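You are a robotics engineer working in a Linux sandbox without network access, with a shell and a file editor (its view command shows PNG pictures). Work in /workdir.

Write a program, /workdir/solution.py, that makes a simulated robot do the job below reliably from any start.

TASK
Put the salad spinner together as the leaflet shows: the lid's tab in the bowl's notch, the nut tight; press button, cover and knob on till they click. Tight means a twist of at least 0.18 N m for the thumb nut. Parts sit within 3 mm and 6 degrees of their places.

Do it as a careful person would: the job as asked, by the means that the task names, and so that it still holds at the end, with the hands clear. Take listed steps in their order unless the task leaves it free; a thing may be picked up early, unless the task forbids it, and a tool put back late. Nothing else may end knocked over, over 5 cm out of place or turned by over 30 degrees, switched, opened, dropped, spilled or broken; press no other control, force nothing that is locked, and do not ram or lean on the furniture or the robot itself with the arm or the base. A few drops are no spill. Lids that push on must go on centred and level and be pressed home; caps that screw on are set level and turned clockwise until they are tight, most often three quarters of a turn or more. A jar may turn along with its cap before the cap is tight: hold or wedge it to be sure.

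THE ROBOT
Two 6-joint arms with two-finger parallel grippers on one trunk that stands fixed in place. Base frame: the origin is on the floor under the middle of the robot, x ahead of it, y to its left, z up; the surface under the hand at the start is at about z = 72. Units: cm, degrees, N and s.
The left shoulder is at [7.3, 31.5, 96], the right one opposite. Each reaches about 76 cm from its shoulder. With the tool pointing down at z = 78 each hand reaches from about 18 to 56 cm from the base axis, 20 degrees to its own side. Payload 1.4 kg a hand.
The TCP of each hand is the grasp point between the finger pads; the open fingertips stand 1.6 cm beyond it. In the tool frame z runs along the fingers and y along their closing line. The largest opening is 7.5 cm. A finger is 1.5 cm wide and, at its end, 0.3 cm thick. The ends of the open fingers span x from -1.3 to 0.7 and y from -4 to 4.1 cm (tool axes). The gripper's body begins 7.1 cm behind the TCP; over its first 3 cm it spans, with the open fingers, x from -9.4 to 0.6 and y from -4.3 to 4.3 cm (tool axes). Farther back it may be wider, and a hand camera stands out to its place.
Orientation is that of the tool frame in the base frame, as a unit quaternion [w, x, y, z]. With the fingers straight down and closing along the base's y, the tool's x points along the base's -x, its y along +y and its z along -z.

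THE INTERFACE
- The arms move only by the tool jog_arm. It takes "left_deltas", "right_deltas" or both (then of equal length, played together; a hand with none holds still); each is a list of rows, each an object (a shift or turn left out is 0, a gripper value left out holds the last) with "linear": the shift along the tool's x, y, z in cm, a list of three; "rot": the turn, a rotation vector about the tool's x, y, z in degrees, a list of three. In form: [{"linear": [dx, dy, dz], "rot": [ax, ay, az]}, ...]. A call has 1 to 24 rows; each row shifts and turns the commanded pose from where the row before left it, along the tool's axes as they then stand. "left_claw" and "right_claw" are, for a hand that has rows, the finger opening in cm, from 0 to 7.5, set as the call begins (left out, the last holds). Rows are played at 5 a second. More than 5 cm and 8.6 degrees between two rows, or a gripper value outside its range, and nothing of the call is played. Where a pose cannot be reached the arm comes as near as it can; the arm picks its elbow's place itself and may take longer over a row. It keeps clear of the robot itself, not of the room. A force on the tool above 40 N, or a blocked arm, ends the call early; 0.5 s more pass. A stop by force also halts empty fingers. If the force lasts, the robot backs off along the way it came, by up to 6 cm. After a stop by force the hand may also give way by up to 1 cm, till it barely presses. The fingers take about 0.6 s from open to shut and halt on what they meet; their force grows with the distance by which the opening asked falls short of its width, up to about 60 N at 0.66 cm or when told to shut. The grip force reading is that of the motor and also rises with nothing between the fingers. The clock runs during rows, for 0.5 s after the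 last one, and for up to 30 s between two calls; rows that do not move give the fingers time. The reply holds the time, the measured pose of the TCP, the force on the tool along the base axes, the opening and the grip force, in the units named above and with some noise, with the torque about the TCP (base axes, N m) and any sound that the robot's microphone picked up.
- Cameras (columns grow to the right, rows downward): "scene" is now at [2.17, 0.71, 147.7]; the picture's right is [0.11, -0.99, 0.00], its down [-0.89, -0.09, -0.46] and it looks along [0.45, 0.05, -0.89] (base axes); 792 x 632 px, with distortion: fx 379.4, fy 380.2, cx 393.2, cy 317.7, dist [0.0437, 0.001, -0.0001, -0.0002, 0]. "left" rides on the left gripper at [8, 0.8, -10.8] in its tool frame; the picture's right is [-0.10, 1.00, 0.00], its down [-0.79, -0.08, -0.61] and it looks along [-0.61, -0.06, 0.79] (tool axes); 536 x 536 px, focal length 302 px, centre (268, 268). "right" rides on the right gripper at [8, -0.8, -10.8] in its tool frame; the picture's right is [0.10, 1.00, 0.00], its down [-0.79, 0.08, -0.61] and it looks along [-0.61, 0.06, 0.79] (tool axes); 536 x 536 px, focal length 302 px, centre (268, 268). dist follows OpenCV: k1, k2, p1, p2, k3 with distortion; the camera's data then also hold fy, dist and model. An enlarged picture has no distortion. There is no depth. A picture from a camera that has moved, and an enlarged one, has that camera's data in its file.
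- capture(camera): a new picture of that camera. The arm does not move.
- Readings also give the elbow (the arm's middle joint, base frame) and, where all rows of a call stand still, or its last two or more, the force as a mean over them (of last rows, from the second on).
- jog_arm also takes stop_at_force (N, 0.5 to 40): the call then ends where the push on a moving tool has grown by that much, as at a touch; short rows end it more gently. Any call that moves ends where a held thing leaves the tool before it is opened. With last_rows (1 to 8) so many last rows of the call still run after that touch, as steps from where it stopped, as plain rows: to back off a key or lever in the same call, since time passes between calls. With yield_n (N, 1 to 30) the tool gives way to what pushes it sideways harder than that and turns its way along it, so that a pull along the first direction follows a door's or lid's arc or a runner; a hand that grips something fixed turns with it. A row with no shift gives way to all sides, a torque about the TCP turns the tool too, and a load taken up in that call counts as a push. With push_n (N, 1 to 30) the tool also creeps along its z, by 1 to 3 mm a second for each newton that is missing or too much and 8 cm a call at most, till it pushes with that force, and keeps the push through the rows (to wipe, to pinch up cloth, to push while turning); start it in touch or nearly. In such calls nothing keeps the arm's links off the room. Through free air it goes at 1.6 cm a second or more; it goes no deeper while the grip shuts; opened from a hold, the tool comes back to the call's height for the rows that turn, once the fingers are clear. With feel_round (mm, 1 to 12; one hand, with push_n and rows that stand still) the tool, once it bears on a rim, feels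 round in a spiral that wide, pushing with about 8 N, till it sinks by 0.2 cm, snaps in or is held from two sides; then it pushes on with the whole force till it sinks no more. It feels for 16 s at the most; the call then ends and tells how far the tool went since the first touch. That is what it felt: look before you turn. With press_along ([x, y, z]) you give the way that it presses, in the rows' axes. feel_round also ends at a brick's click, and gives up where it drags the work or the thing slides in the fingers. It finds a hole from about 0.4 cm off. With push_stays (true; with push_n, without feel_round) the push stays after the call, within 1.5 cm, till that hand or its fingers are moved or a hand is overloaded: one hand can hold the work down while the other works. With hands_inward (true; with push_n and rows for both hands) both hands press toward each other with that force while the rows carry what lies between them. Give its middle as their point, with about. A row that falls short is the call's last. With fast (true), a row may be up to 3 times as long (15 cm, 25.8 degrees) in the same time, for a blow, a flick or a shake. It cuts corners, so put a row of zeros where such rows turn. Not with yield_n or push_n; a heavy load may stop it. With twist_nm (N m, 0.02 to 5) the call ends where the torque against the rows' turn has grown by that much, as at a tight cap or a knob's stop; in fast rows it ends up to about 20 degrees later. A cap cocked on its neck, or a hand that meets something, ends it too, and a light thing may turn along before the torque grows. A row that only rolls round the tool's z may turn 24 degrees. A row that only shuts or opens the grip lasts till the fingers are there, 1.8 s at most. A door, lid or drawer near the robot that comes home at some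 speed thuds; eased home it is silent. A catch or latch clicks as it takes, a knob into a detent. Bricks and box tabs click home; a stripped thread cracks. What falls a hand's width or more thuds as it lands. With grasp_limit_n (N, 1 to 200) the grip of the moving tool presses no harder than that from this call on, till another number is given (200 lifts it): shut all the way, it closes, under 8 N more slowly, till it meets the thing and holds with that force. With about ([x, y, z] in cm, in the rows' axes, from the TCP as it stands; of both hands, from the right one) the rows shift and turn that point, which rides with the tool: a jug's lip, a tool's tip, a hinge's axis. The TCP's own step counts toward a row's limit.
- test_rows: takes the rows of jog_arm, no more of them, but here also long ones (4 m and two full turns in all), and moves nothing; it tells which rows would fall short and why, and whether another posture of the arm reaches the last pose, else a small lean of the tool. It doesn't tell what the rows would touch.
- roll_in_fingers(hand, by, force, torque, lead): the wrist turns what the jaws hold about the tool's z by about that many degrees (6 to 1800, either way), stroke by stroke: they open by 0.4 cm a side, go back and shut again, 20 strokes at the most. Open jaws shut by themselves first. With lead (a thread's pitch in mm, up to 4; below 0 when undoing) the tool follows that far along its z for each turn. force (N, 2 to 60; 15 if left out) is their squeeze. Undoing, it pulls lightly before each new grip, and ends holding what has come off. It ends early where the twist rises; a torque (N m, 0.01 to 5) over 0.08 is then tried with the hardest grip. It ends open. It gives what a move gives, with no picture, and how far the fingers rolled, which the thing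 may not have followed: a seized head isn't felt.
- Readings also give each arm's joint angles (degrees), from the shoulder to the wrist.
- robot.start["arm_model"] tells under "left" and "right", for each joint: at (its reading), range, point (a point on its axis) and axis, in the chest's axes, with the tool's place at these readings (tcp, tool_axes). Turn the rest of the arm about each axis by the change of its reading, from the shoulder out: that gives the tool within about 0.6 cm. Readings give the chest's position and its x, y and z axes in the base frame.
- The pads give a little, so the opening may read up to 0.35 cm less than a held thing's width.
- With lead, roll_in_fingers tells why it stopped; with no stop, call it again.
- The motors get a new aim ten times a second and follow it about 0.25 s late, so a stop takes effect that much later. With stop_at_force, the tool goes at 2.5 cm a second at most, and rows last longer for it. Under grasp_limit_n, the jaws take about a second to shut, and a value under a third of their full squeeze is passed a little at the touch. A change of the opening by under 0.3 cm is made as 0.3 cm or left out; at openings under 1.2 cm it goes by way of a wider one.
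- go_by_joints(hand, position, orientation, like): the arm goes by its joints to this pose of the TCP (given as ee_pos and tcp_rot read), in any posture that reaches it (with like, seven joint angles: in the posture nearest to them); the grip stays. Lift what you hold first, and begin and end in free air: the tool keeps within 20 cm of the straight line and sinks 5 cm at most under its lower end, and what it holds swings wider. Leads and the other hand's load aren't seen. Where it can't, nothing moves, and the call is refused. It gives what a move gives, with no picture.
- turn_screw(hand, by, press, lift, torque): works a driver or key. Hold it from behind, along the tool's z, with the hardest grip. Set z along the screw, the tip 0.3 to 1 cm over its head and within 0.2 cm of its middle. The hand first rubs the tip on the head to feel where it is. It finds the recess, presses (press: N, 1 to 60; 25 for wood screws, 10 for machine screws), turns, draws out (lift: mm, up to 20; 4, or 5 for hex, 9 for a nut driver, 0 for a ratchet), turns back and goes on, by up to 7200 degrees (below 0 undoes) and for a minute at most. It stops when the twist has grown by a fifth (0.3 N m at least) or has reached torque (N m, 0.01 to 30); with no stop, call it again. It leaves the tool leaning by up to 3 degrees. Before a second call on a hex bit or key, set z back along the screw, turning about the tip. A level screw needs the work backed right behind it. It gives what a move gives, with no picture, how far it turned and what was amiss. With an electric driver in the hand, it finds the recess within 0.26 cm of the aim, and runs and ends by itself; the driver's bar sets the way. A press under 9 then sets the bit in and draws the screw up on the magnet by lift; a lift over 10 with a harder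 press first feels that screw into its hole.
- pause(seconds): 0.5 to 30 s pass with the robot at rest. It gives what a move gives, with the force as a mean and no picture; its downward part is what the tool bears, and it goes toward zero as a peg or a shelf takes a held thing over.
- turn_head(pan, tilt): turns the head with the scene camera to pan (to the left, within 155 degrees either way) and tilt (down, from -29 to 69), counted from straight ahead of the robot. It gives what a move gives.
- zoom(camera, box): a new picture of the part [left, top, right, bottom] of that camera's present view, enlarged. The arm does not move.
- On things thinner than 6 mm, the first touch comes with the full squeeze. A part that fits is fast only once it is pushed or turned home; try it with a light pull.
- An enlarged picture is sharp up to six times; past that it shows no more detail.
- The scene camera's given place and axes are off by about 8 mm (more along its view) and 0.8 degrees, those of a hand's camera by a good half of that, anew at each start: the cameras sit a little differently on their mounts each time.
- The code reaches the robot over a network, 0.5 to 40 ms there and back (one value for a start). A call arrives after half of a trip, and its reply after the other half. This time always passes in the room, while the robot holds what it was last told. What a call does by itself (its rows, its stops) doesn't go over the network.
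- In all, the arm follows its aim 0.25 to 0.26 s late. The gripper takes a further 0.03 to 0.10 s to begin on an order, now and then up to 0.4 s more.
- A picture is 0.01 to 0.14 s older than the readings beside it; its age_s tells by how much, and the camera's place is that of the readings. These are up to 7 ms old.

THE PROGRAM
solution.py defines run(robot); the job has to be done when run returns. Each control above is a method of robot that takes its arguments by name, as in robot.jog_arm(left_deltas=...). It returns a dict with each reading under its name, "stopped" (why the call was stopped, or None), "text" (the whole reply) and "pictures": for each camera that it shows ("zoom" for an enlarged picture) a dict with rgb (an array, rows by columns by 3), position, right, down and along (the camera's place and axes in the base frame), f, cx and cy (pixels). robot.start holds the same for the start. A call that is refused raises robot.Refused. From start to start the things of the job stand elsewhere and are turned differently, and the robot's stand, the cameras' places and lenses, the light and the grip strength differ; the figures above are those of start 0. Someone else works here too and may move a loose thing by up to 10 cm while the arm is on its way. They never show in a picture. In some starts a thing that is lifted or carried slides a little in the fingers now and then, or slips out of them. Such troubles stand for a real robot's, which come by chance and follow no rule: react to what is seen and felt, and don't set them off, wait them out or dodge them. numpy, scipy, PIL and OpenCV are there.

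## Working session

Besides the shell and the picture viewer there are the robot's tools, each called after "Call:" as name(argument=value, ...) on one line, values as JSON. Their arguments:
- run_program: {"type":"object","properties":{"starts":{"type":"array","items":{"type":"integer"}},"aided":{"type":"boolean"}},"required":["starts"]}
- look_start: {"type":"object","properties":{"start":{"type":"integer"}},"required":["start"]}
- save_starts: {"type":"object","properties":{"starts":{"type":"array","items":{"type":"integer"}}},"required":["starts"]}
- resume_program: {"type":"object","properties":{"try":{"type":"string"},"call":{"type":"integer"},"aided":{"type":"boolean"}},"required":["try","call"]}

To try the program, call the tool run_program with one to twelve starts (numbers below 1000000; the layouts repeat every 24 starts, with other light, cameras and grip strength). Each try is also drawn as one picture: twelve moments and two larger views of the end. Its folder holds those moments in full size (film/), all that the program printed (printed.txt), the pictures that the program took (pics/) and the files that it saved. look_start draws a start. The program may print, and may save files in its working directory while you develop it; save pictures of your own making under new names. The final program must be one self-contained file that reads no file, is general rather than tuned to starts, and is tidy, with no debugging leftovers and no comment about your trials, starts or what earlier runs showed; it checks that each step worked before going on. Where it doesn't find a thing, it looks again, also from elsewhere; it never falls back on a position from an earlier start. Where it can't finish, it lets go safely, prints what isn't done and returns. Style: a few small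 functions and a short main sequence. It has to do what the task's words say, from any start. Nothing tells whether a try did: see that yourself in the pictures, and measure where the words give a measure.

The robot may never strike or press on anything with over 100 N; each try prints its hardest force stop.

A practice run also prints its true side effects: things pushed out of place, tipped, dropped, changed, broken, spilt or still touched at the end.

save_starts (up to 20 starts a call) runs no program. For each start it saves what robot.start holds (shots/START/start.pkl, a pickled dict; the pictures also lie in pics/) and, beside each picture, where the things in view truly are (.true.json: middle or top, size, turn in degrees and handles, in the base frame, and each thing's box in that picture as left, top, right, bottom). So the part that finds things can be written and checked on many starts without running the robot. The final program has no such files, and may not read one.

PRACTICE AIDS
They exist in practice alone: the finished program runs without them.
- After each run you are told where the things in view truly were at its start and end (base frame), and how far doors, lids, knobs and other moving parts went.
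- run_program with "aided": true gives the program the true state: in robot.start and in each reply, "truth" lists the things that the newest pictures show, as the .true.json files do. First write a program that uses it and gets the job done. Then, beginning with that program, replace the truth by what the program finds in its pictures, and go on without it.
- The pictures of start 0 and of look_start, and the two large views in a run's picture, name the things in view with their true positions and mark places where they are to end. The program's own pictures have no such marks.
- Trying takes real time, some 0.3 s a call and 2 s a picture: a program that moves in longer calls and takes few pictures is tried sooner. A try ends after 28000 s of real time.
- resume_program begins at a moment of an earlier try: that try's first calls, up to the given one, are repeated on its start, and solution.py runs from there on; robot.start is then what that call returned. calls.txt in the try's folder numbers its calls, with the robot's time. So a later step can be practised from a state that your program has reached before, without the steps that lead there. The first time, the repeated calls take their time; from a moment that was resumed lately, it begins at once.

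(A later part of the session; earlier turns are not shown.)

```bash
cd /workdir && cat src/arm.py src/kin.py
```

```text
# ---------------------------------------------------------------- cameras and arms

class Mishap(Exception):
    """A step went wrong and may be tried again."""


class Failure(Exception):
    """The job cannot go on."""


class Camera:
    def __init__(self, robot, name, picture):
        self.robot, self.name = robot, name
        self.f, self.centre = picture['f'], np.array([picture['cx'], picture['cy']])
        self.size = np.array(picture['rgb'].shape[1::-1])

    def look(self, place, points, margin):
        """The view from this pose, enlarged on the points with a margin in cm."""
        points = np.reshape(apply(inv(place), points), (-1, 3))
        depth = np.maximum(points[:, 2:], 3)
        uv, pad = points[:, :2] / depth * self.f + self.centre, margin * self.f / depth
        low, high = np.clip((uv - pad).min(0), 0, self.size), np.clip((uv + pad).max(0), 0, self.size)
        half = self.size * np.clip(((high - low) / self.size).max(), 1 / 6, 0.99) / 2
        middle = np.clip((low + high) / 2, half, self.size - half)
        box = [int(round(v)) for v in np.r_[middle - half, middle + half]]
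        return View(self.robot.zoom(camera=self.name, box=box)['pictures']['zoom'], place)


class Head:
    """The scene camera, turned to the table once and for all. Its frame, made level, is the world's."""

    def __init__(self, robot):
        robot.turn_head(pan=0, tilt=57)
        picture = robot.capture(camera='scene')['pictures']['scene']
        self.camera, self.pose = Camera(robot, 'scene', picture), camera_pose(picture)

    def look(self, points, margin):
        return self.camera.look(self.pose, points, margin)


class Arm:
    """One arm. It learns how its joints' readings are off, and by how much friction leaves them behind their aims.

    offsets, shim: the lasting and the local correction of its readings; lens: its camera's pose in the tool frame;
    load, held: the part in its fingers, and that part's pose in the tool frame."""
    JERK = np.array([0.25, 0.15, 0.3, 0.15, 0.12, 0.12])
    DOUBT = np.diag(np.square([1.5, 1.0, 1.5, 3.0, 2.5, 2.0, 1.5, 1.5, 0.6]))
    STIFFNESS = np.array([80.0, 80.0, 80.0, 10.0, 10.0, 10.0])
    SUBSETS = [np.array([(k >> j) & 1 for j in range(6)], bool) for k in range(1, 64)]

    def __init__(self, robot, side):
        self.robot, self.side, self.name = robot, side, side + ' arm'
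        self.camera = Camera(robot, side, robot.start['pictures'][side])
        self.offsets, self.doubt, self.shim, self.learnt = np.zeros(9), self.DOUBT, np.eye(4), np.zeros((2, 6))
        self.move, self.load, self.held, self.clarity, self.clicked = None, None, None, 0.0, False
        self.shut = self.parked = False
        self.read(robot.start)
        self.aim = self.pose
        self.lens = inv(self.pose) @ camera_pose(robot.start['pictures'][side])

    # ------------------------------------------------------------ where it is

    def place(self, q):
        return self.shim @ pose(self.offsets[6:]) @ forward(self.side, q + self.offsets[:6])

    def joints(self, T):
        return inverse(self.side, pose(-self.offsets[6:]) @ inv(self.shim) @ T) - self.offsets[:6]

    def within(self, T, elbow):
        """The pose, drawn in toward the shoulder till the elbow is bent this far."""
        inward = unit(np.r_[[6, 30 * SIDE[self.side]] - T[:2, 3], 0])
        poses = np.array([pose(way * inward) @ T for way in np.arange(0, 20, 0.5)])
        return poses[np.argmax(self.joints(poses)[:, 2] >= elbow)]

    def radial(self):
        """Turns the arm's axes (outward, sideways, up) into those of the base."""
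        return rot([0, 0, self.q[0]])

    def jacobian(self, point=(0, 0, 0), q=None):
        """Shift of a tool point, and turn, per degree of each joint, in the arm's axes."""
        q = self.q if q is None else q
        slopes = np.array([twist(self.place(q), self.place(q + 0.1 * e), point) * 10 for e in np.eye(6)])
        return (slopes.reshape(6, 2, 3) @ rot([0, 0, q[0]])).reshape(6, 6).T

    def error(self, target, point=(0, 0, 0)):
        """The way to the target for a tool point, in the arm's axes."""
        return (twist(self.pose, target, point).reshape(2, 3) @ self.radial()).ravel()

    def read(self, reply):
        """The joint angles are rounded; the reading of the tool's position refines them."""
        a, s = reply[self.side + '_joint angles'], SIDE[self.side]
        q = np.array([-s * a[0], a[1], a[3] - 90, a[4] - 90, s * (a[5] - 90), s * a[6]])
        p = forward(self.side, q)[:3, 3]
        J = np.array([forward(self.side, q + 0.1 * e)[:3, 3] - p for e in np.eye(6)]).T * 10
        self.q = q + J.T @ np.linalg.solve(J @ J.T + 0.1 * np.eye(3), reply[self.side + '_ee_pos'] - p)
        self.pose = self.place(self.q)
        self.opening, self.torque = reply[self.side + '_grip_width'], reply[self.side + '_moment'][2]
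        self.clicked |= 'snap' in reply.get('heard', '')

    def learn(self, seen, known):
        """Correct the offsets from a thing of known pose as the hand camera shows it, but for its turn."""
        relative = inv(self.pose) @ seen
        self.unpin()
        seen = self.pose @ relative
        J = np.c_[np.kron(np.eye(2), self.radial()) @ self.jacobian(relative[:3, 3]), np.eye(6)[:, :3]][:5]
        error = np.r_[known[:3, 3] - seen[:3, 3], np.degrees(np.cross(seen[:3, 2], known[:3, 2]))[:2]]
        self.doubt = self.doubt + np.diag(np.square([0.15] * 6 + [0.05] * 3))
        gain = self.doubt @ J.T @ np.linalg.inv(J @ self.doubt @ J.T + np.diag(np.square([0.1, 0.1, 0.1, 0.2, 0.2])))
        self.offsets += gain @ error
        self.doubt -= gain @ J @ self.doubt
        self.pose = self.place(self.q)
        self.pin(self.pose @ relative, known @ turn(z=yaw_of(inv(known) @ self.pose @ relative)))
        dbg('   learn', self.side, 'error', error, 'offsets', self.offsets)

    def pin(self, seen, known):
        """Shift the arm's idea of its pose so that, hereabouts, what it sees agrees with what is known."""
        self.shim = known @ inv(seen) @ self.shim
        self.pose = self.place(self.q)

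    def unpin(self):
        self.pin(self.shim, np.eye(4))

    def look(self, points, margin):
        return self.camera.look(self.pose @ self.lens, points, margin)

    def blocker(self, margin=0.08):
        return Hand(self.opening, margin), self.pose

    # ------------------------------------------------------------ orders to the motors

    def finish(self, reply):
        self.read(reply)
        self.parked = False
        dbg_reply(self, reply)
        if reply['stopped']:
            self.aim = forward(self.side, self.q)
            raise Mishap('the %s %s' % (self.name, reply['stopped']))

    def send(self, q):
        """Aim the joints at these angles in one hop."""
        q, s = np.clip(q, LOW, HIGH), SIDE[self.side]
        T = forward(self.side, q)
        quaternion = np.roll(Rotation.from_matrix(T[:3, :3]).as_quat(), 1)
        posture = np.array([-s * q[0], q[1], 0, q[2] + 90, q[3] + 90, s * q[4] + 90, s * q[5]])
        try:
            reply = self.robot.go_by_joints(hand=self.side, position=T[:3, 3].tolist(),
                                            orientation=quaternion.tolist(), like=posture.tolist())
        except self.robot.Refused:
            dbg('   REFUSED', q)
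            return self.play([q])
        self.aim = T
        self.finish(reply)

    def play(self, aims, **stops):
        """Pass smoothly through the joint aims."""
        rows = []
        for q in aims:
            T = forward(self.side, q)
            step = inv(self.aim) @ T
            shift, spin = step[:3, 3], rotvec(step)
            n = int(max(np.linalg.norm(shift) / 4.5, np.linalg.norm(spin) / 8)) + 1
            for k in range(n):
                rows.append({'linear': (rot(-spin * k / n) @ shift / n).tolist(), 'rot': (spin / n).tolist()})
            self.aim = T
        for k in range(0, len(rows), 24):
            self.finish(self.robot.jog_arm(**{self.side + '_deltas': rows[k:k + 24]}, **stops))

    def grip(self, opening, force=40):
        rows = [{'linear': [0, 0, 0]}] * (4 if opening else 7)
        orders = {self.side + '_deltas': rows, self.side + '_claw': float(min(opening, 7.5))}
        self.shut = not opening
        self.finish(self.robot.jog_arm(grasp_limit_n=force, **orders))

    # ------------------------------------------------------------ moving against friction

    def lags(self, q=None):
        """How far rising and falling joints stay behind their aims."""
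        shoulder = max((self.q if q is None else q)[1], 0)
        return self.learnt + [[0.3, 0.55 + 0.02 * shoulder, 0.85, 1.1, 0.9, 0.8],
                              [-0.3, -0.95 - 0.027 * shoulder, -1.15, -1.15, -0.9, -0.8]]

    def lead(self, motion, q=None):
        """The lag to expect in joints that move by this much; a joint at rest is aimed at mid-play."""
        rising, falling = self.lags(q)
        return (rising + falling) / 2 + np.clip(motion / 0.03, -1, 1) * (rising - falling) / 2

    def note_lag(self, aim, motion, went):
        """Learn from where the joints came to rest: one that did not stir needs more."""
        stuck = went * np.sign(motion) < 0.04
        for way, known, learnt in zip((1, -1), self.lags(), self.learnt):
            excess = aim - self.q - known
            change = np.where(stuck, way * np.clip(way * excess + 0.06, 0.06, 0.3), np.clip(0.5 * excess, -0.6, 0.6))
            learnt += change * (way * motion > 0.02)
        self.learnt = np.clip(self.learnt, -1.5, 1.5)

    def relax(self):
        self.send(self.q + self.lead(np.zeros(6)))

    def step(self, motion, free=True):
        """Move the joints by a little. Their lag is learnt only in free air."""
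        before, aim = self.q, self.q + motion + self.lead(motion)
        self.send(aim)
        if free:
            self.note_lag(aim, motion, self.q - before)
        dbg('      step', motion, 'went', self.q - before, 'lag', aim - self.q, level=2)

    def nudge(self, target, tolerance, point=(0, 0, 0), free=True):
        """One step toward the target by the steadiest joints that will do. Gives whether any was worth while."""
        error, J = self.error(target, point) / tolerance, self.jacobian(point) / np.reshape(tolerance, (6, 1))
        choices = []
        for use in self.SUBSETS:
            motion = np.zeros(6)
            motion[use] = np.linalg.solve(J[:, use].T @ J[:, use] + 0.02 * np.eye(use.sum()), J[:, use].T @ error)
            if not use[2] or self.q[2] + motion[2] > min(self.q[2], -58):
                choices.append((np.sum((J @ motion - error) ** 2) + np.sum((J * self.JERK * use) ** 2), motion))
        cost, motion = min(choices, key=first)
        if cost < error @ error - 0.3:
            self.step(motion, free)
        return cost < error @ error - 0.3

    def settle(self, target, tolerance, point=(0, 0, 0), tries=6):
        """Bring a tool point within the tolerance (arm's axes) of the target."""
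        for _ in range(tries):
            if np.any(np.abs(self.error(target, point)) > tolerance):
                self.nudge(target, tolerance, point)

    def slide(self, target, point=(0, 0, 0), free=True):
        """To the target along a straight line, piece by piece."""
        start, way = self.pose, twist(self.pose, target, point)
        n = int(np.linalg.norm(way[:3]) / 1.5) + 1
        for k in range(1, n + 1):
            self.nudge(nudged(start, way * k / n, apply(start, point)), (0.1, 0.1, 0.2, 1.5, 1.5, 1.5), point, free)

    def touch_down(self, target):
        """Straight down toward the target, till something bears the load."""
        reach = 0.6
        while reach < 1.3 and self.pose[2, 3] > target[2, 3]:
            height = self.pose[2, 3]
            self.nudge(rise(height - reach - target[2, 3]) @ target, (0.2, 0.2, 0.1, 2, 2, 2), free=False)
            reach = 0.6 if height - self.pose[2, 3] > 0.25 else reach + 0.4

    def lifted(self, q, point, height, outward=0.0):
        """The joint angles that raise a tool point by the shoulder and the wrist's pitch alone."""
        goal = apply(self.place(q), point) + rot([0, 0, q[0]]) @ [outward, 0, height]
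        for _ in range(3):
            way = (goal - apply(self.place(q), point)) @ rot([0, 0, q[0]])
            q = q + np.eye(6)[:, [1, 3]] @ np.linalg.solve(self.jacobian(point, q)[np.ix_([0, 2], [1, 3])], way[[0, 2]])
        return q

    def peck(self, gap, depth, point):
        """Down by the shoulder alone, whose arc is sure. If held up past the gap, sweep outward."""
        start, aim = apply(self.pose, point)[2], self.q + self.lead(np.eye(6)[1])
        rising, falling = self.lags()
        aim[1] += 0.5 * gap
        for _ in range(7):
            aim[1] += 0.3
            self.send(aim)
            sunk = start - apply(self.pose, point)[2]
            dbg('      peck', sunk, 'lag', aim - self.q, level=2)
            if sunk > depth:
                break
            if sunk > gap - 0.15 and aim[1] - self.q[1] > rising[1] + 0.45:
                aim[3] = min(aim[3], self.q[3] + falling[3]) - 0.25

    def let_go(self, spread):
        """Open the fingers by this much and draw them off upward."""
        self.relax()
        self.grip(self.opening + spread)
        self.held = self.load = None
        self.slide(rise(2.5) @ self.pose, free=False)

    def bearing(self, q, force, point, motion=None):
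        """The aim so far past these joint angles that a tool point bears down with the force."""
        torques = -self.jacobian(point, q)[2] * np.degrees(0.01) * force
        lead = self.lead(torques * [0, 1, 1, 1, 0, 0] if motion is None else motion, q)
        return q + lead + np.degrees(torques / self.STIFFNESS)

    def screw(self, path, torque, helper):
        """Follow the path, bearing down lightly: smoothly till the twist grows, then step by step up to the torque.

        A stop slackens both arms, so the helping one gets its aim anew. Gives whether the torque was reached."""
        aims = [self.bearing(q, 6, TIP, motion / 10) for q, motion in zip(path, np.gradient(path, axis=0))]
        self.send(aims[0])
        try:
            self.play(aims[1:], twist_nm=0.15)
        except Mishap:
            helper.send(inverse(helper.side, helper.aim))
            for aim in aims[np.abs(path - self.q)[:, 5].argmin():]:
                self.send(aim)
                dbg('     turn', self.q[5], self.opening, 'M', self.torque)
                if self.torque > torque:
                    break
        return self.torque > torque

    def arc(self, centre):
        """The joint angles that take the leaning right hand clockwise about its fingertips, in small even steps."""
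        path = self.joints(np.array([hand_pose(centre, a, 45) @ pose(-TIP) for a in np.arange(90, -12, -0.5)]))
        path = path[((path > STEADY + 10) & (path < HIGH - 10)).all(1)]
        if len(path) < 40:
            raise Mishap('it is out of reach')
        length = np.cumsum(np.abs(np.diff(path, axis=0, prepend=path[:1]) / [4, 4, 2.4, 4, 4, 4]).max(1))
        return path[np.unique(length.astype(int), return_index=True)[1]]

    def go(self, *targets):
        """Through the poses in turn, by joint steps of some 3 cm."""
        q, aims, motion = self.q, [], np.zeros(6)
        short = twist(self.place(np.clip(self.joints(targets[-1]), LOW, HIGH)), targets[-1])
        if np.linalg.norm(short[:3]) > 4 or np.linalg.norm(short[3:]) > 20:
            raise Mishap('the %s cannot reach there' % self.name)
        for T in targets:
            goal = np.clip(self.joints(T), LOW, HIGH)
            way = twist(self.place(q), self.place(goal))
            length = max(np.linalg.norm(way[:3]), np.linalg.norm(way[3:]) / 2.2)
            if length > 0.05:
                n, motion = int(length / 3) + 2, goal - q
                shares = (1 - np.cos(np.arange(1, n + 1) * np.pi / n)) / 4 + np.arange(1, n + 1) / n / 2
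                aims += [q + motion * share + self.lead(motion, q + motion * share) for share in shares]
                q = goal
        if aims:
            self.play(aims[:-1])
            self.send(aims[-1])
            self.learnt = self.learnt * 0.5
            motion = motion * (np.abs(motion) > 1.5)
            self.note_lag(aims[-1], motion, motion)
"""Puts the salad spinner together in the leaflet's order.

Each part is found by fitting a model of its edges to the pictures. It is taken, measured in the fingers, steered onto
its seat by camera and then checked; a step that goes wrong is tried again. Units are cm, degrees, N and N m.
"""
import functools

import cv2
import numpy as np
from scipy.spatial.transform import Rotation

# ---------------------------------------------------------------- poses and joints

UP = np.array([0.0, 0.0, 1.0])
SIDE = {'left': 1.0, 'right': -1.0}
# The joints' limits; below STEADY the elbow is too straight to settle well.
LOW = np.array([-140.0, -85.0, -72.0, -175.0, -85.0, -115.0])
HIGH = np.array([140.0, 115.0, 82.0, -5.0, 85.0, 115.0])
STEADY = np.array([-140.0, -85.0, -50.0, -175.0, -85.0, -115.0])
FLIP = np.diag([-1.0, 1.0, -1.0])


def unit(v):
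    v = np.asarray(v, float)
    return v / np.maximum(np.linalg.norm(v, axis=-1, keepdims=True), 1e-12)


def rot(degrees):
    """Rotation matrix of a rotation vector in degrees."""
    return cv2.Rodrigues(np.radians(np.asarray(degrees, float)))[0]


def rotvec(R):
    return np.degrees(Rotation.from_matrix(R[:3, :3]).as_rotvec())


def pose(p=(0, 0, 0), R=None):
    T = np.eye(4)
    T[:3, 3] = p
    if R is not None:
        T[:3, :3] = R
    return T


def turn(x=0.0, y=0.0, z=0.0):
    return pose(R=rot([x, y, z]))


def inv(T):
    return pose(-T[:3, :3].T @ T[:3, 3], T[:3, :3].T)


def apply(T, points):
    return np.asarray(points, float) @ T[:3, :3].T + T[:3, 3]


def wrap(angle, period=360.0):
    return (angle + period / 2) % period - period / 2


def forward(side, q):
    """Tool pose for the joint angles (yaw, shoulder, elbow, pitch, swing, roll)."""
    T = pose([6, 30 * SIDE[side], 96]) @ turn(z=q[0]) @ pose([2, 0, 0]) @ turn(y=q[1])
    T = T @ pose([0, 0, 26.4]) @ turn(y=q[2]) @ pose([24.5, 0, 6]) @ turn(y=q[3])
    return T @ pose([0, 0, -7.4]) @ turn(x=q[4]) @ turn(z=q[5]) @ pose([-4.4, 0, -16.63], FLIP)


def inverse(side, T):
    """Joint angles for a tool pose, or for many; beyond reach the elbow comes out past its limit."""
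    R = T[..., :3, :3] @ FLIP
    x, y, z = np.moveaxis(T[..., :3, 3] + R @ [4.4, 0, 16.63] - [6, 30 * SIDE[side], 96], -1, 0)
    yaw = np.arctan2(y, x)
    c, s = np.cos(yaw)[..., None], np.sin(yaw)[..., None]
    ahead, across = c * R[..., 0, :] + s * R[..., 1, :], c * R[..., 1, :] - s * R[..., 0, :]
    pitch = np.arctan2(ahead[..., 2], R[..., 2, 2])
    swing, roll = np.arcsin(np.clip(-across[..., 2], -1, 1)), np.arctan2(across[..., 0], across[..., 1])
    r, h = np.hypot(x, y) - 2 + 7.4 * np.sin(pitch), z + 7.4 * np.cos(pitch)
    fore = np.hypot(24.5, 6)
    bend = np.arccos(np.clip((r * r + h * h - 26.4 ** 2 - fore ** 2) / (2 * 26.4 * fore), -1, 1))
    shoulder = np.arctan2(r, h) - np.arctan2(fore * np.sin(bend), 26.4 + fore * np.cos(bend))
    elbow = bend - np.arctan2(24.5, 6)
    return np.degrees(np.stack([yaw, shoulder, elbow, pitch - shoulder - elbow, swing, roll], -1))


def hand_pose(p, heading, lean):
    """Tool pose whose fingers lean from straight down toward the heading."""
    return pose(p, rot([0, 0, heading]) @ rot([0, -lean, 0]) @ FLIP)


def rise(height):
    return pose([0, 0, height])


def twist(A, B, point=(0, 0, 0)):
    """Shift of a point, and turn, in base axes, that take pose A to pose B."""
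    return np.r_[apply(B, point) - apply(A, point), rotvec(B[:3, :3] @ A[:3, :3].T)]


def nudged(T, step, pivot):
    """The pose after a shift, and a turn about the pivot."""
    return pose(pivot + step[:3], rot(step[3:])) @ pose(-pivot) @ T


def tilt(T):
    return np.degrees(np.arccos(np.clip(T[..., 2, 2], -1, 1)))


def yaw_of(T):
    return np.degrees(np.arctan2(T[1, 0] - T[0, 1], T[0, 0] + T[1, 1]))


def first(item):
    return item[0]
```

```bash
cd /workdir && cat src/plan.py src/parts.py; ls runs | tail -30; cat lg.sh an32.py
```

```text
# ---------------------------------------------------------------- choosing how to take a part

def solids(things):
    """Each loft of the (shape, pose, wall) things as a box with round corners; with a wall, as a tube."""
    frames, sizes = [], []
    for shape, T, wall in things:
        for points in (piece.reshape(-1, 3) for piece in shape.lofts):
            middle, half = (points.max(0) + points.min(0)) / 2, np.ptp(points, axis=0) / 2
            corner = (half[:2].sum() - np.abs(points - middle)[:, :2].sum(1).max()) / (2 - np.sqrt(2))
            frames.append(inv(T @ pose(middle)))
            sizes.append([*half, min(corner, *half[:2]), wall or 99])
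    return np.array(frames), np.array(sizes)


@functools.cache
def hand_points(opening):
    """Points on the hand, its wrist's motor and its camera's line of sight, each with the room it needs."""
    shares = np.r_[0:2:0.2, 2:3.01:0.125]
    rings = np.array([np.interp(shares, range(4), column) for column in FINGER.reshape(4, -1).T]).T.reshape(-1, 4, 3)
    one = np.concatenate([np.linspace(rings[:, a], rings[:, b], 4) for a, b in ((0, 1), (3, 2))]).reshape(-1, 3)
    one = np.c_[one + [0, opening / 2, 0], 0.1 + 0.1 * np.maximum(-one[:, 2], 0)]
    body = [[x, y, z, 1.5] for x in (-9.4, -6, -2.7, 0.6) for y in (-4.3, -1.5, 1.5, 4.3) for z in (-7.5, -11, -15)]
    camera = [[8.5, 0, -11.4, 3.1], [4, 0, -10.5, 2.0], *([8 * s, 0, -10.8 * s, 0.2] for s in (0.35, 0.5, 0.65, 0.8))]
    wrist = [[x - 4.4, y, -16.6, 4.0] for x, y in circle(6.3, 12)[3:10]]
    return np.concatenate([one, one * [1, -1, 1, 1], body, camera, wrist])


def room(T, hand, obstacles, floor):
    """How far the hand, in this pose, stays clear of the obstacles and of the floor."""
    points, need = apply(T, hand[:, :3]), hand[:, 3]
    frames, sizes = obstacles
    near = np.linalg.norm(frames[:, :3] @ T[:, 3], axis=1) < np.linalg.norm(sizes[:, :3], axis=1) + 24
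    frames, sizes = frames[near], sizes[near, None]
    d = np.abs(points @ frames[:, :3, :3].transpose(0, 2, 1) + frames[:, None, :3, 3]) - sizes[..., :3]
    flat = d[..., :2] + sizes[..., 3:4]
    side = np.linalg.norm(np.maximum(flat, 0), axis=2) + np.minimum(flat.max(2), 0) - sizes[..., 3]
    side = np.maximum(side, -side - sizes[..., 4])
    distance = np.hypot(np.maximum(side, 0), np.maximum(d[..., 2], 0)) + np.minimum(np.maximum(side, d[..., 2]), 0)
    ground = points[:, 2] - np.where(need > 1.4, BOARD, floor)
    return (np.minimum(distance.min(0, initial=99), ground) - need).min()


def awkwardness(arm, T):
    """What it costs to hold the tool in these poses; endless near the joints' limits."""
    q, slope = arm.joints(T), T[..., 2, 2]
    cost = (q[..., 4] / 45) ** 2 + (q[..., 5] / 65) ** 2 + (np.maximum(-30 - q[..., 2], 0) / 9) ** 2
    cost = cost + 9 * np.maximum(0.8 + slope, 0) ** 2
    return np.where(((q > LOW + 6) & (q < HIGH - 6)).all(-1) & (slope < -0.3), cost, np.inf)


def screening(T, eye, point):
    """What it costs that the wrist, in these tool poses, stands between the eye and the point."""
    wrist = T[..., :3, :3] @ [-4.4, 0, -14] + T[..., :3, 3]
    return (np.maximum(15 - np.linalg.norm(np.cross(wrist - eye, unit(point - eye)), axis=-1), 0) / 5) ** 2


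def cheapest(costs, limit):
    """The indices of the costs under the limit, cheapest first."""
    under = np.nonzero(costs < limit)
    return np.transpose(under)[np.argsort(costs[under])]


def free_spots(view, part, others):
    """For either side and the middle, a place near the robot where the table looks bare and even."""
    spots, reach = [], part.shape.radius + 1.5
    disc = np.concatenate([np.c_[circle(r, 30), np.zeros(30)] for r in np.linspace(0.3, reach, 8)])
    for wish in ((35, 25), (35, 0), (35, -25)):
        places = np.mgrid[-5:13:1.5, -13:13.1:1.5, :1].reshape(3, -1).T + [*wish, BOARD]
        colours = np.log(view.sample(view.project(places[:, None] + disc)[0]) + 10)
        colours -= 0.7 * colours.mean(2, keepdims=True)
        uneven = np.linalg.norm(colours - np.median(colours, axis=1, keepdims=True), axis=2).max(1)
        gaps = [np.linalg.norm((places - other.middle())[:, :2], axis=1) - other.shape.radius for other in others]
        costs = 30 * np.maximum(uneven - 0.1, 0) + np.linalg.norm(places[:, :2] - wish, axis=1) / 8
        costs += np.maximum(reach + 5 - np.min(gaps, axis=0), 0) / 2
        spots.append((costs.min(), places[costs.argmin()]))
    return [spot for cost, spot in spots if cost < max(3, min(spots, key=first)[0] + 0.5)]


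class Move:
    """A way to take a part from its start to a goal: to its seat if it goes home, else to a spot on the table."""

    def __init__(self, cost, arm, grip, width, start, goal, home):
        self.cost, self.arm, self.grip, self.width = cost, arm, grip, width
        self.start, self.goal, self.home = start, goal, home

    def gripping(self):
        return max(self.width - 0.6, 0.1) < self.arm.opening < self.width + 0.6


class Planner:
    """Chooses the least awkward way to move a part, with room for the hand at both ends."""

    def __init__(self, arms, part, seats, obstacles, eye):
        self.arms, self.part, self.seats, self.obstacles = arms, part, np.array(seats), obstacles
        self.grips, self.widths, self.ranks = part.grips
        self.around, self.known = solids(obstacles), {}
        hands = self.seats[:, None] @ self.grips
        self.seating = 1.6 * self.holding(hands)
        if part.name == 'basket':
            self.seating += screening(hands, eye, apply(seats[0], part.shape.middle))
        if not part.big and part.name != 'cover':
            # The hand camera of a hand that leans far sees the lid too much from the side.
            self.seating += (np.maximum(139 - tilt(hands), 0) / 7) ** 2
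        self.plenty = 7 + min(self.seating.min(), 20)

    def holding(self, poses):
        return np.array([awkwardness(arm, poses) for arm in self.arms])

    def squeeze(self, T, opening, things, floor):
        """What it costs that the hand has little room; it may brush a thing only as a last resort."""
        gap = room(T, hand_points(min(opening, 7.5)), things, floor)
        return np.inf if gap < -0.4 else 8 - 20 * gap if gap < 0 else 3 * max(0.15 - gap, 0)

    def taking(self, start):
        """The squeeze, by grip, of taking the part from this pose."""
        things = solids(self.obstacles + [(self.part.shape, start, None)] * (self.part.name != 'basket'))
        on_edge = min(abs(tilt(start) - flat) for flat in (0, 180, *self.part.lying)) > 4
        floor = min(apply(start, self.part.shape.points)[:, 2].min() + 0.6 * on_edge, BOARD + 2)
        return lambda k: self.squeeze(start @ self.grips[k], self.widths[k] + 1.4, things, floor)

    def leaving(self, a, k):
        """The cost of the best seat for this arm and grip, and that seat."""
        best = np.inf, None
        for s, in cheapest(self.seating[a, :, k], self.seating[a, :, k].min() + 1):
            T = rise(self.part.drop) @ self.seats[s] @ self.grips[k]
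            key = (np.round(T, 2) + 0.0).tobytes(), self.widths[k]
            if key not in self.known and self.part.name != 'basket':
                self.known[key] = self.squeeze(T, self.widths[k] + 0.7, self.around, TABLE)
            best = min(best, (self.seating[a, s, k] + self.known.get(key, 0), self.seats[s]), key=first)
        return best

    def direct(self, start, limit=np.inf):
        """The best move from the start to a seat, or None if it would cost more than the limit."""
        costs, taking, best = self.holding(start @ self.grips) + self.ranks, self.taking(start), None
        bounds = costs + self.seating.min(1)
        for a, k in cheapest(bounds, limit):
            if bounds[a, k] >= limit:
                break
            cost, seat = self.leaving(a, k)
            if cost + costs[a, k] < limit and (cost := cost + costs[a, k] + taking(k)) < limit:
                limit, best = cost, Move(cost, self.arms[a], self.grips[k], self.widths[k], start, seat, True)
        return best

    def toppling(self, start, turns):
        """The tilts at which the part, let go so turned, comes to rest, and what that costs."""
        part, tilts = self.part, tilt(turns)
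        rests = np.where((tilts < 45) | (part.name == 'crank'), 0, part.lying[0])
        slack = abs(tilts - np.where(rests, np.maximum(rests, 85), 0))
        costs = np.minimum((slack / 14) ** 2, 0.5 + slack / 12)
        costs[slack >= np.where(rests, 21, SWAY.get(part.name, 21))] = np.inf
        # A part is laid on its side only on its way to standing upright.
        costs[self.upright(start) & (rests > 0)] = np.inf
        return rests, costs

    def upright(self, T):
        return tilt(T) < (100 if self.part.name == 'cover' else 45)

    def remaining(self, start, goal, rest, spot, limit):
        """What is left to do once the part, let go in the goal's pose, has settled at this tilt."""
        settled = pose(R=rot(unit(np.cross(UP, goal[:3, 2])) * (rest - tilt(goal)))) @ goal
        later = self.direct(resting(self.part, settled, *spot, BOARD), min(limit, self.plenty))
        # With no way home from there, upright is best, and next to it lying with the top toward the robot.
        return later.cost if later else self.plenty + rest / 60 * (2 + goal[0, 2]) + 6 * self.upright(start)

    def detour(self, start, spots, limit):
        """The best move to one of the spots, counting what is left to do from there."""
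        part, taking, best, seen = self.part, self.taking(start), None, set()
        costs = self.holding(start @ self.grips) + self.ranks
        for k in np.nonzero(costs.min(0) < limit)[0]:
            costs[:, k] += taking(k)
        usable = np.nonzero(costs.min(0) < limit)[0]
        hands = np.array([hand_pose(spot + 2 * UP, heading, lean)
                          for spot in spots for heading in ROUND for lean in range(-50, 51, 10)])
        turns = hands[:, None, :3, :3] @ self.grips[usable, :3, :3].transpose(0, 2, 1)
        rests, toppling = self.toppling(start, turns)
        bounds = costs[:, None, usable] + self.holding(hands)[..., None] + 1.5 + toppling
        ahead = np.where(rests[..., None], turns[..., 2], turns[..., 0])
        headings = np.degrees(np.arctan2(ahead[..., 1], ahead[..., 0]))
        kinds = np.round(headings % np.where(rests, 360, part.period or 1) / 20)
        for a, h, u in cheapest(bounds, limit):
            spot, k = hands[h, :2, 3], usable[u]
            kind = *spot, rests[h, u], kinds[h, u]
            if bounds[a, h, u] >= limit or kind in seen:
                continue
            goal = resting(part, pose(R=turns[h, u]), *spot, BOARD)
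            cost = bounds[a, h, u] + self.squeeze(goal @ self.grips[k], self.widths[k] + 1.2, self.around, BOARD)
            if cost < limit:
                seen.add(kind)
                cost += self.remaining(start, goal, rests[h, u], spot, limit - cost)
            if cost < limit:
                limit, best = cost, Move(cost, self.arms[a], self.grips[k], self.widths[k], start, goal, False)
        return best


TABLE, BOARD, THREAD = 72.0, 72.8, 0.75
# Windows of hue, saturation and brightness (as a multiple of the picture's median).
COLOURS = {'white': ((-99, 199), (-1, 55), (1.12, 9)), 'black': ((-99, 199), (-1, 100), (0, 0.58)),
           'green': ((35, 68), (100, 999), (0.3, 9)), 'yellow': ((17.5, 30), (165, 999), (0.4, 9)),
           'orange': ((7, 16.5), (172, 999), (0.5, 9)), 'red': ((-8, 6), (140, 999), (0.4, 9))}
SPOKES = {'drive plate': 8, 'small gear': 12, 'large gear': 24}
# Turns after which a part looks nearly, but not quite, the same.
TWINS = {'drive plate': (0, 45), 'lid': (0, -8, 8), 'small gear': (0, 30, 60), 'large gear': range(0, 90, 15),
         'cover': (0, 180)}
# Tilts from which the squat parts right themselves when let go.
SWAY = {'bush': 36, 'small gear': 38, 'large gear': 42, 'crank': 70, 'nut': 36}
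# The thickness of the hollow parts.
WALLS = {'bowl': 0.5, 'basket': 0.5}
ROUND = range(0, 360, 15)


def grips_of(name, holds):
    """The tool poses, in a part's frame, in which it can be held; their widths; and what each costs."""
    grips = []
    for rank, (points, headings, width) in enumerate(holds):
        for point, heading in zip(np.broadcast_to(points, (len(headings), 3)), headings):
            for lean in range(-180, 180, 5):
                depth = np.interp(abs(lean), (45, 65, 115, 135), (0, 0.55, 0.55, 0.1))
                grips.append((hand_pose(point, heading, lean) @ pose(depth * UP - TIP), width, 0.6 * rank))
    if name == 'knob':
        grips += [(pose(SHAPES[name].middle) @ turn(z=spin) @ turn(x=side) @ hand_pose(UP, 0, 0), 3.3, 0.6)
                  for spin in range(0, 360, 10) for side in (90, -90)]
    return [np.array(column) for column in zip(*grips)]


class Part:
    """What is known of a part.

    blob: core radius, outer radius and height of its patch of colour;
    period: the turn that leaves it unchanged (0 if it is round);
    leaning, lying: the tilts at which it may be found on an edge or on its side;
    holds: (point where the fingertips may cross it, headings of the hand, width), best first;
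    mate, seat: the part that carries it, and its origin in that part's frame;
    gates: heights over the seat where it must be centred, and how well;
    drop: how far over the seat it may be let go; play: how far it may be turned and still go on."""

    def __init__(self, name, colour=None, blob=None, period=0, leaning=(), lying=(), holds=(), mate=None, seat=None,
                 gates=(), drop=0.1, play=0):
        self.name, self.shape, self.colour, self.blob = name, SHAPES[name], colour, blob
        self.period, self.leaning, self.lying, self.grips = period, leaning, lying, grips_of(name, holds)
        self.mate, self.seat, self.gates, self.drop, self.play = mate, seat, gates, drop, play
        self.big = self.shape.radius > 6
        self.pose, self.placed, self.fast, self.tight = None, False, False, False

    def points(self):
        return apply(self.pose, self.shape.points)

    def middle(self):
        return apply(self.pose, self.shape.middle)

    def attitudes(self):
        """The ways it may be turned as it lies about."""
        spins = np.arange(3) * 120 / SPOKES[self.name] if self.name in SPOKES else np.arange(0, self.period or 1, 15)
        flat = [turn(y=angle) @ turn(z=spin) for angle in ([0] if self.big else [0, 180]) for spin in spins]
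        leaning = [turn(z=a) @ turn(y=angle) @ turn(z=spin - a) for angle in self.leaning
                   for a in range(0, 360, 60 if angle < 25 else 30) for spin in spins]
        lying = [turn(z=a) @ turn(y=angle) @ turn(z=spin) for angle in self.lying
                 for a in range(0, 360, 30) for spin in (spins if self.period < 360 else (0, 90, 180, 270))]
        return flat + leaning + lying

    def odds(self, T):
        """Parts mostly stand upright."""
        if tilt(T) < 4 or self.name == 'knob':
            return 1.0
        return 0.85 if self.name == 'crank' and tilt(T) > 40 else 0.96

    def twin(self, T, like):
        """Of the poses that look the same as T, the one nearest to another."""
        spin = -yaw_of(inv(like) @ T)
        return T @ turn(z=self.period * round(spin / self.period) if self.period else spin)

    def shun(self, grip):
        """Make grips like this one, which went wrong, a worse choice."""
        grips, _, ranks = self.grips
        ranks += 0.7 * ((grips[:, :3, :3] * grip[:3, :3]).sum((1, 2)) > 2.85)


def make_parts():
    """The parts in the leaflet's order."""
    rim = [[apply(turn(z=a), (0, y, z)) for a in ROUND for y in (8.22, -8.22)] for z in (6.45, 6.7)]
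    parts = [
        Part('bowl'),
        Part('basket', 'green', (7.0, 15.0, 4.0),
             holds=[(points, np.repeat(ROUND, 2), 0.46) for points in rim],
             mate='bowl', seat=(0, 0, 0.9), gates=[(9.0, 0.5), (1.9, 0.15)], drop=1.3),
        Part('drive plate', 'white', (7.0, 13.0, 1.7), period=90,
             holds=[((0, 0, 1.0), ROUND, 1.54), ((0, 0, 1.7), ROUND, 1.54), ((0, 0, 2.9), ROUND, 0.8)],
             mate='bowl', seat=(0, 0, 8.72), gates=[(2.3, 0.25), (0.8, 0.12)], drop=0.2, play=1),
        Part('lid', 'white', (8.0, 14.0, 1.8), period=360,
             holds=[((*AXLE, 2.0), ROUND, 0.76), ((*AXLE, 3.2), ROUND, 0.76), ((*BOSS, 0.5), ROUND, 3.0)],
             mate='bowl', seat=(0, 0, 10.29), gates=[(3.0, 0.25), (0.7, 0.1)], drop=0.03, play=1),
        Part('bush', 'black', (1.7, 3.5, 1.2), leaning=(20, 40), lying=(90,),
             holds=[((0, 0, 0.7), ROUND, 3.2), ((0, 0, 0.95), ROUND, 3.2)],
             mate='lid', seat=(0, 0, -0.6), gates=[(3.05, 0.12), (1.65, 0.1)], drop=0.3),
        Part('small gear', 'yellow', (1.3, 3.0, 1.2), period=90, leaning=(20, 38), lying=(113, 90, 70),
             holds=[((0, 0, 0.42), ROUND, 2.6), ((0, 0, 0.6), ROUND, 2.6), ((0, 0, 1.15), ROUND, 1.76)],
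             mate='drive plate', seat=(0, 0, 2.45), gates=[(1.55, 0.04)], drop=0.3, play=10),
        Part('large gear', 'orange', (2.5, 5.0, 1.5), period=90, leaning=(17,), lying=(120,),
             holds=[((0, 0, 1.4), ROUND, 2.04), ((0, 0, 1.9), ROUND, 2.04), ((0, 0, 0.45), ROUND, 4.85)],
             mate='lid', seat=(*AXLE, 0.85), gates=[(4.63, 0.06), (1.1, 0.1)], drop=0.2, play=3),
        Part('button', 'red', (1.6, 3.5, 1.6), leaning=(30, 100), lying=(73,),
             holds=[((0, 0, 1.85), ROUND, 2.8)],
             mate='lid', seat=(*BOSS, 0.02), gates=[(1.38, 0.1)], drop=0.3),
        Part('cover', 'green', (4.0, 8.0, 2.5), period=360, leaning=(9,), lying=(90,),
             holds=[((0, 0, 1.5), (0, 180), 5.8), ((0, 0, 2.1), (0, 180), 5.8)],
             mate='lid', seat=(AXLE[0] - 1.41, 0, 0), gates=[(5.5, 0.4), (2.6, 0.2), (1.75, 0.1), (0.6, 0.06)],
             drop=0.05, play=0.3),
        Part('crank', 'white', (2.2, 6.0, 1.2), period=360, leaning=(18,), lying=(90, 163),
             holds=[((*PIN, 1.2), ROUND, 0.8), ((*PIN, 1.5), ROUND, 0.8), ((0.6, 0, 0.45), (0, 180), 2.8)],
             mate='large gear', seat=(0, 0, 2.6), gates=[(2.05, 0.15), (0.9, 0.04)], drop=0.05, play=6),
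        Part('nut', 'black', (1.5, 3.5, 1.2), leaning=(18, 35), lying=(90,),
             holds=[((0, 0, 0.45), ROUND, 2.6), ((0, 0, 0.7), ROUND, 2.6)],
             mate='lid', seat=(*AXLE, 4.37 + THREAD), gates=[(0.4, 0.06)], drop=0.05),
        Part('knob', 'green', (1.6, 3.8, 1.7), leaning=(60, 110), lying=(86,),
             holds=[((0, 0, 1.2), ROUND, 2.4), ((0, 0, 1.8), ROUND, 2.4)],
             mate='crank', seat=(*PIN, 0.9), gates=[(1.7, 0.08)], drop=0.6)]
    return {part.name: part for part in parts}
052_start45
052_start46
052_start47
052_start54
052_start60
053_start44
054_start26
054_start41
054_start43
054_start47
054_start48
054_start54
054_start56
054_start58
054_start62
054_start63
054_start68
054_start79
058_start100
058_start101
058_start105
058_start107
058_start108
058_start109
058_start112
058_start115
058_start116
058_start121
058_start43
058_start68
#!/bin/bash
# lg.sh RUN [from] [to] : condensed log
awk -v a=${2:-0} -v b=${3:-99999} '$1>=a && $1<=b' /workdir/runs/$1*/log.txt | grep -v "  step\|  lid \|  held \|    peck\|  watch " | cut -c1-${W:-170}
from dev import *
import sys
m=pickle.load(open(glob.glob(f'/workdir/runs/{sys.argv[1]}*/moves.pkl')[0],'rb'))
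for r in m:
    if any(int(a)<=r['call']<=int(b) for a,b in zip(sys.argv[2::2],sys.argv[3::2])):
        T=forward(r['side'],r['q'])
        print(r['call'],r['side'][0],'aim',r['aim'].round(1),'q',r['q'].round(1),'tcp',T[:3,3].round(1),'cam',apply(T,(8,0,-10.8)).round(1),'F',r['ft_force'],r['grip_width'])
```

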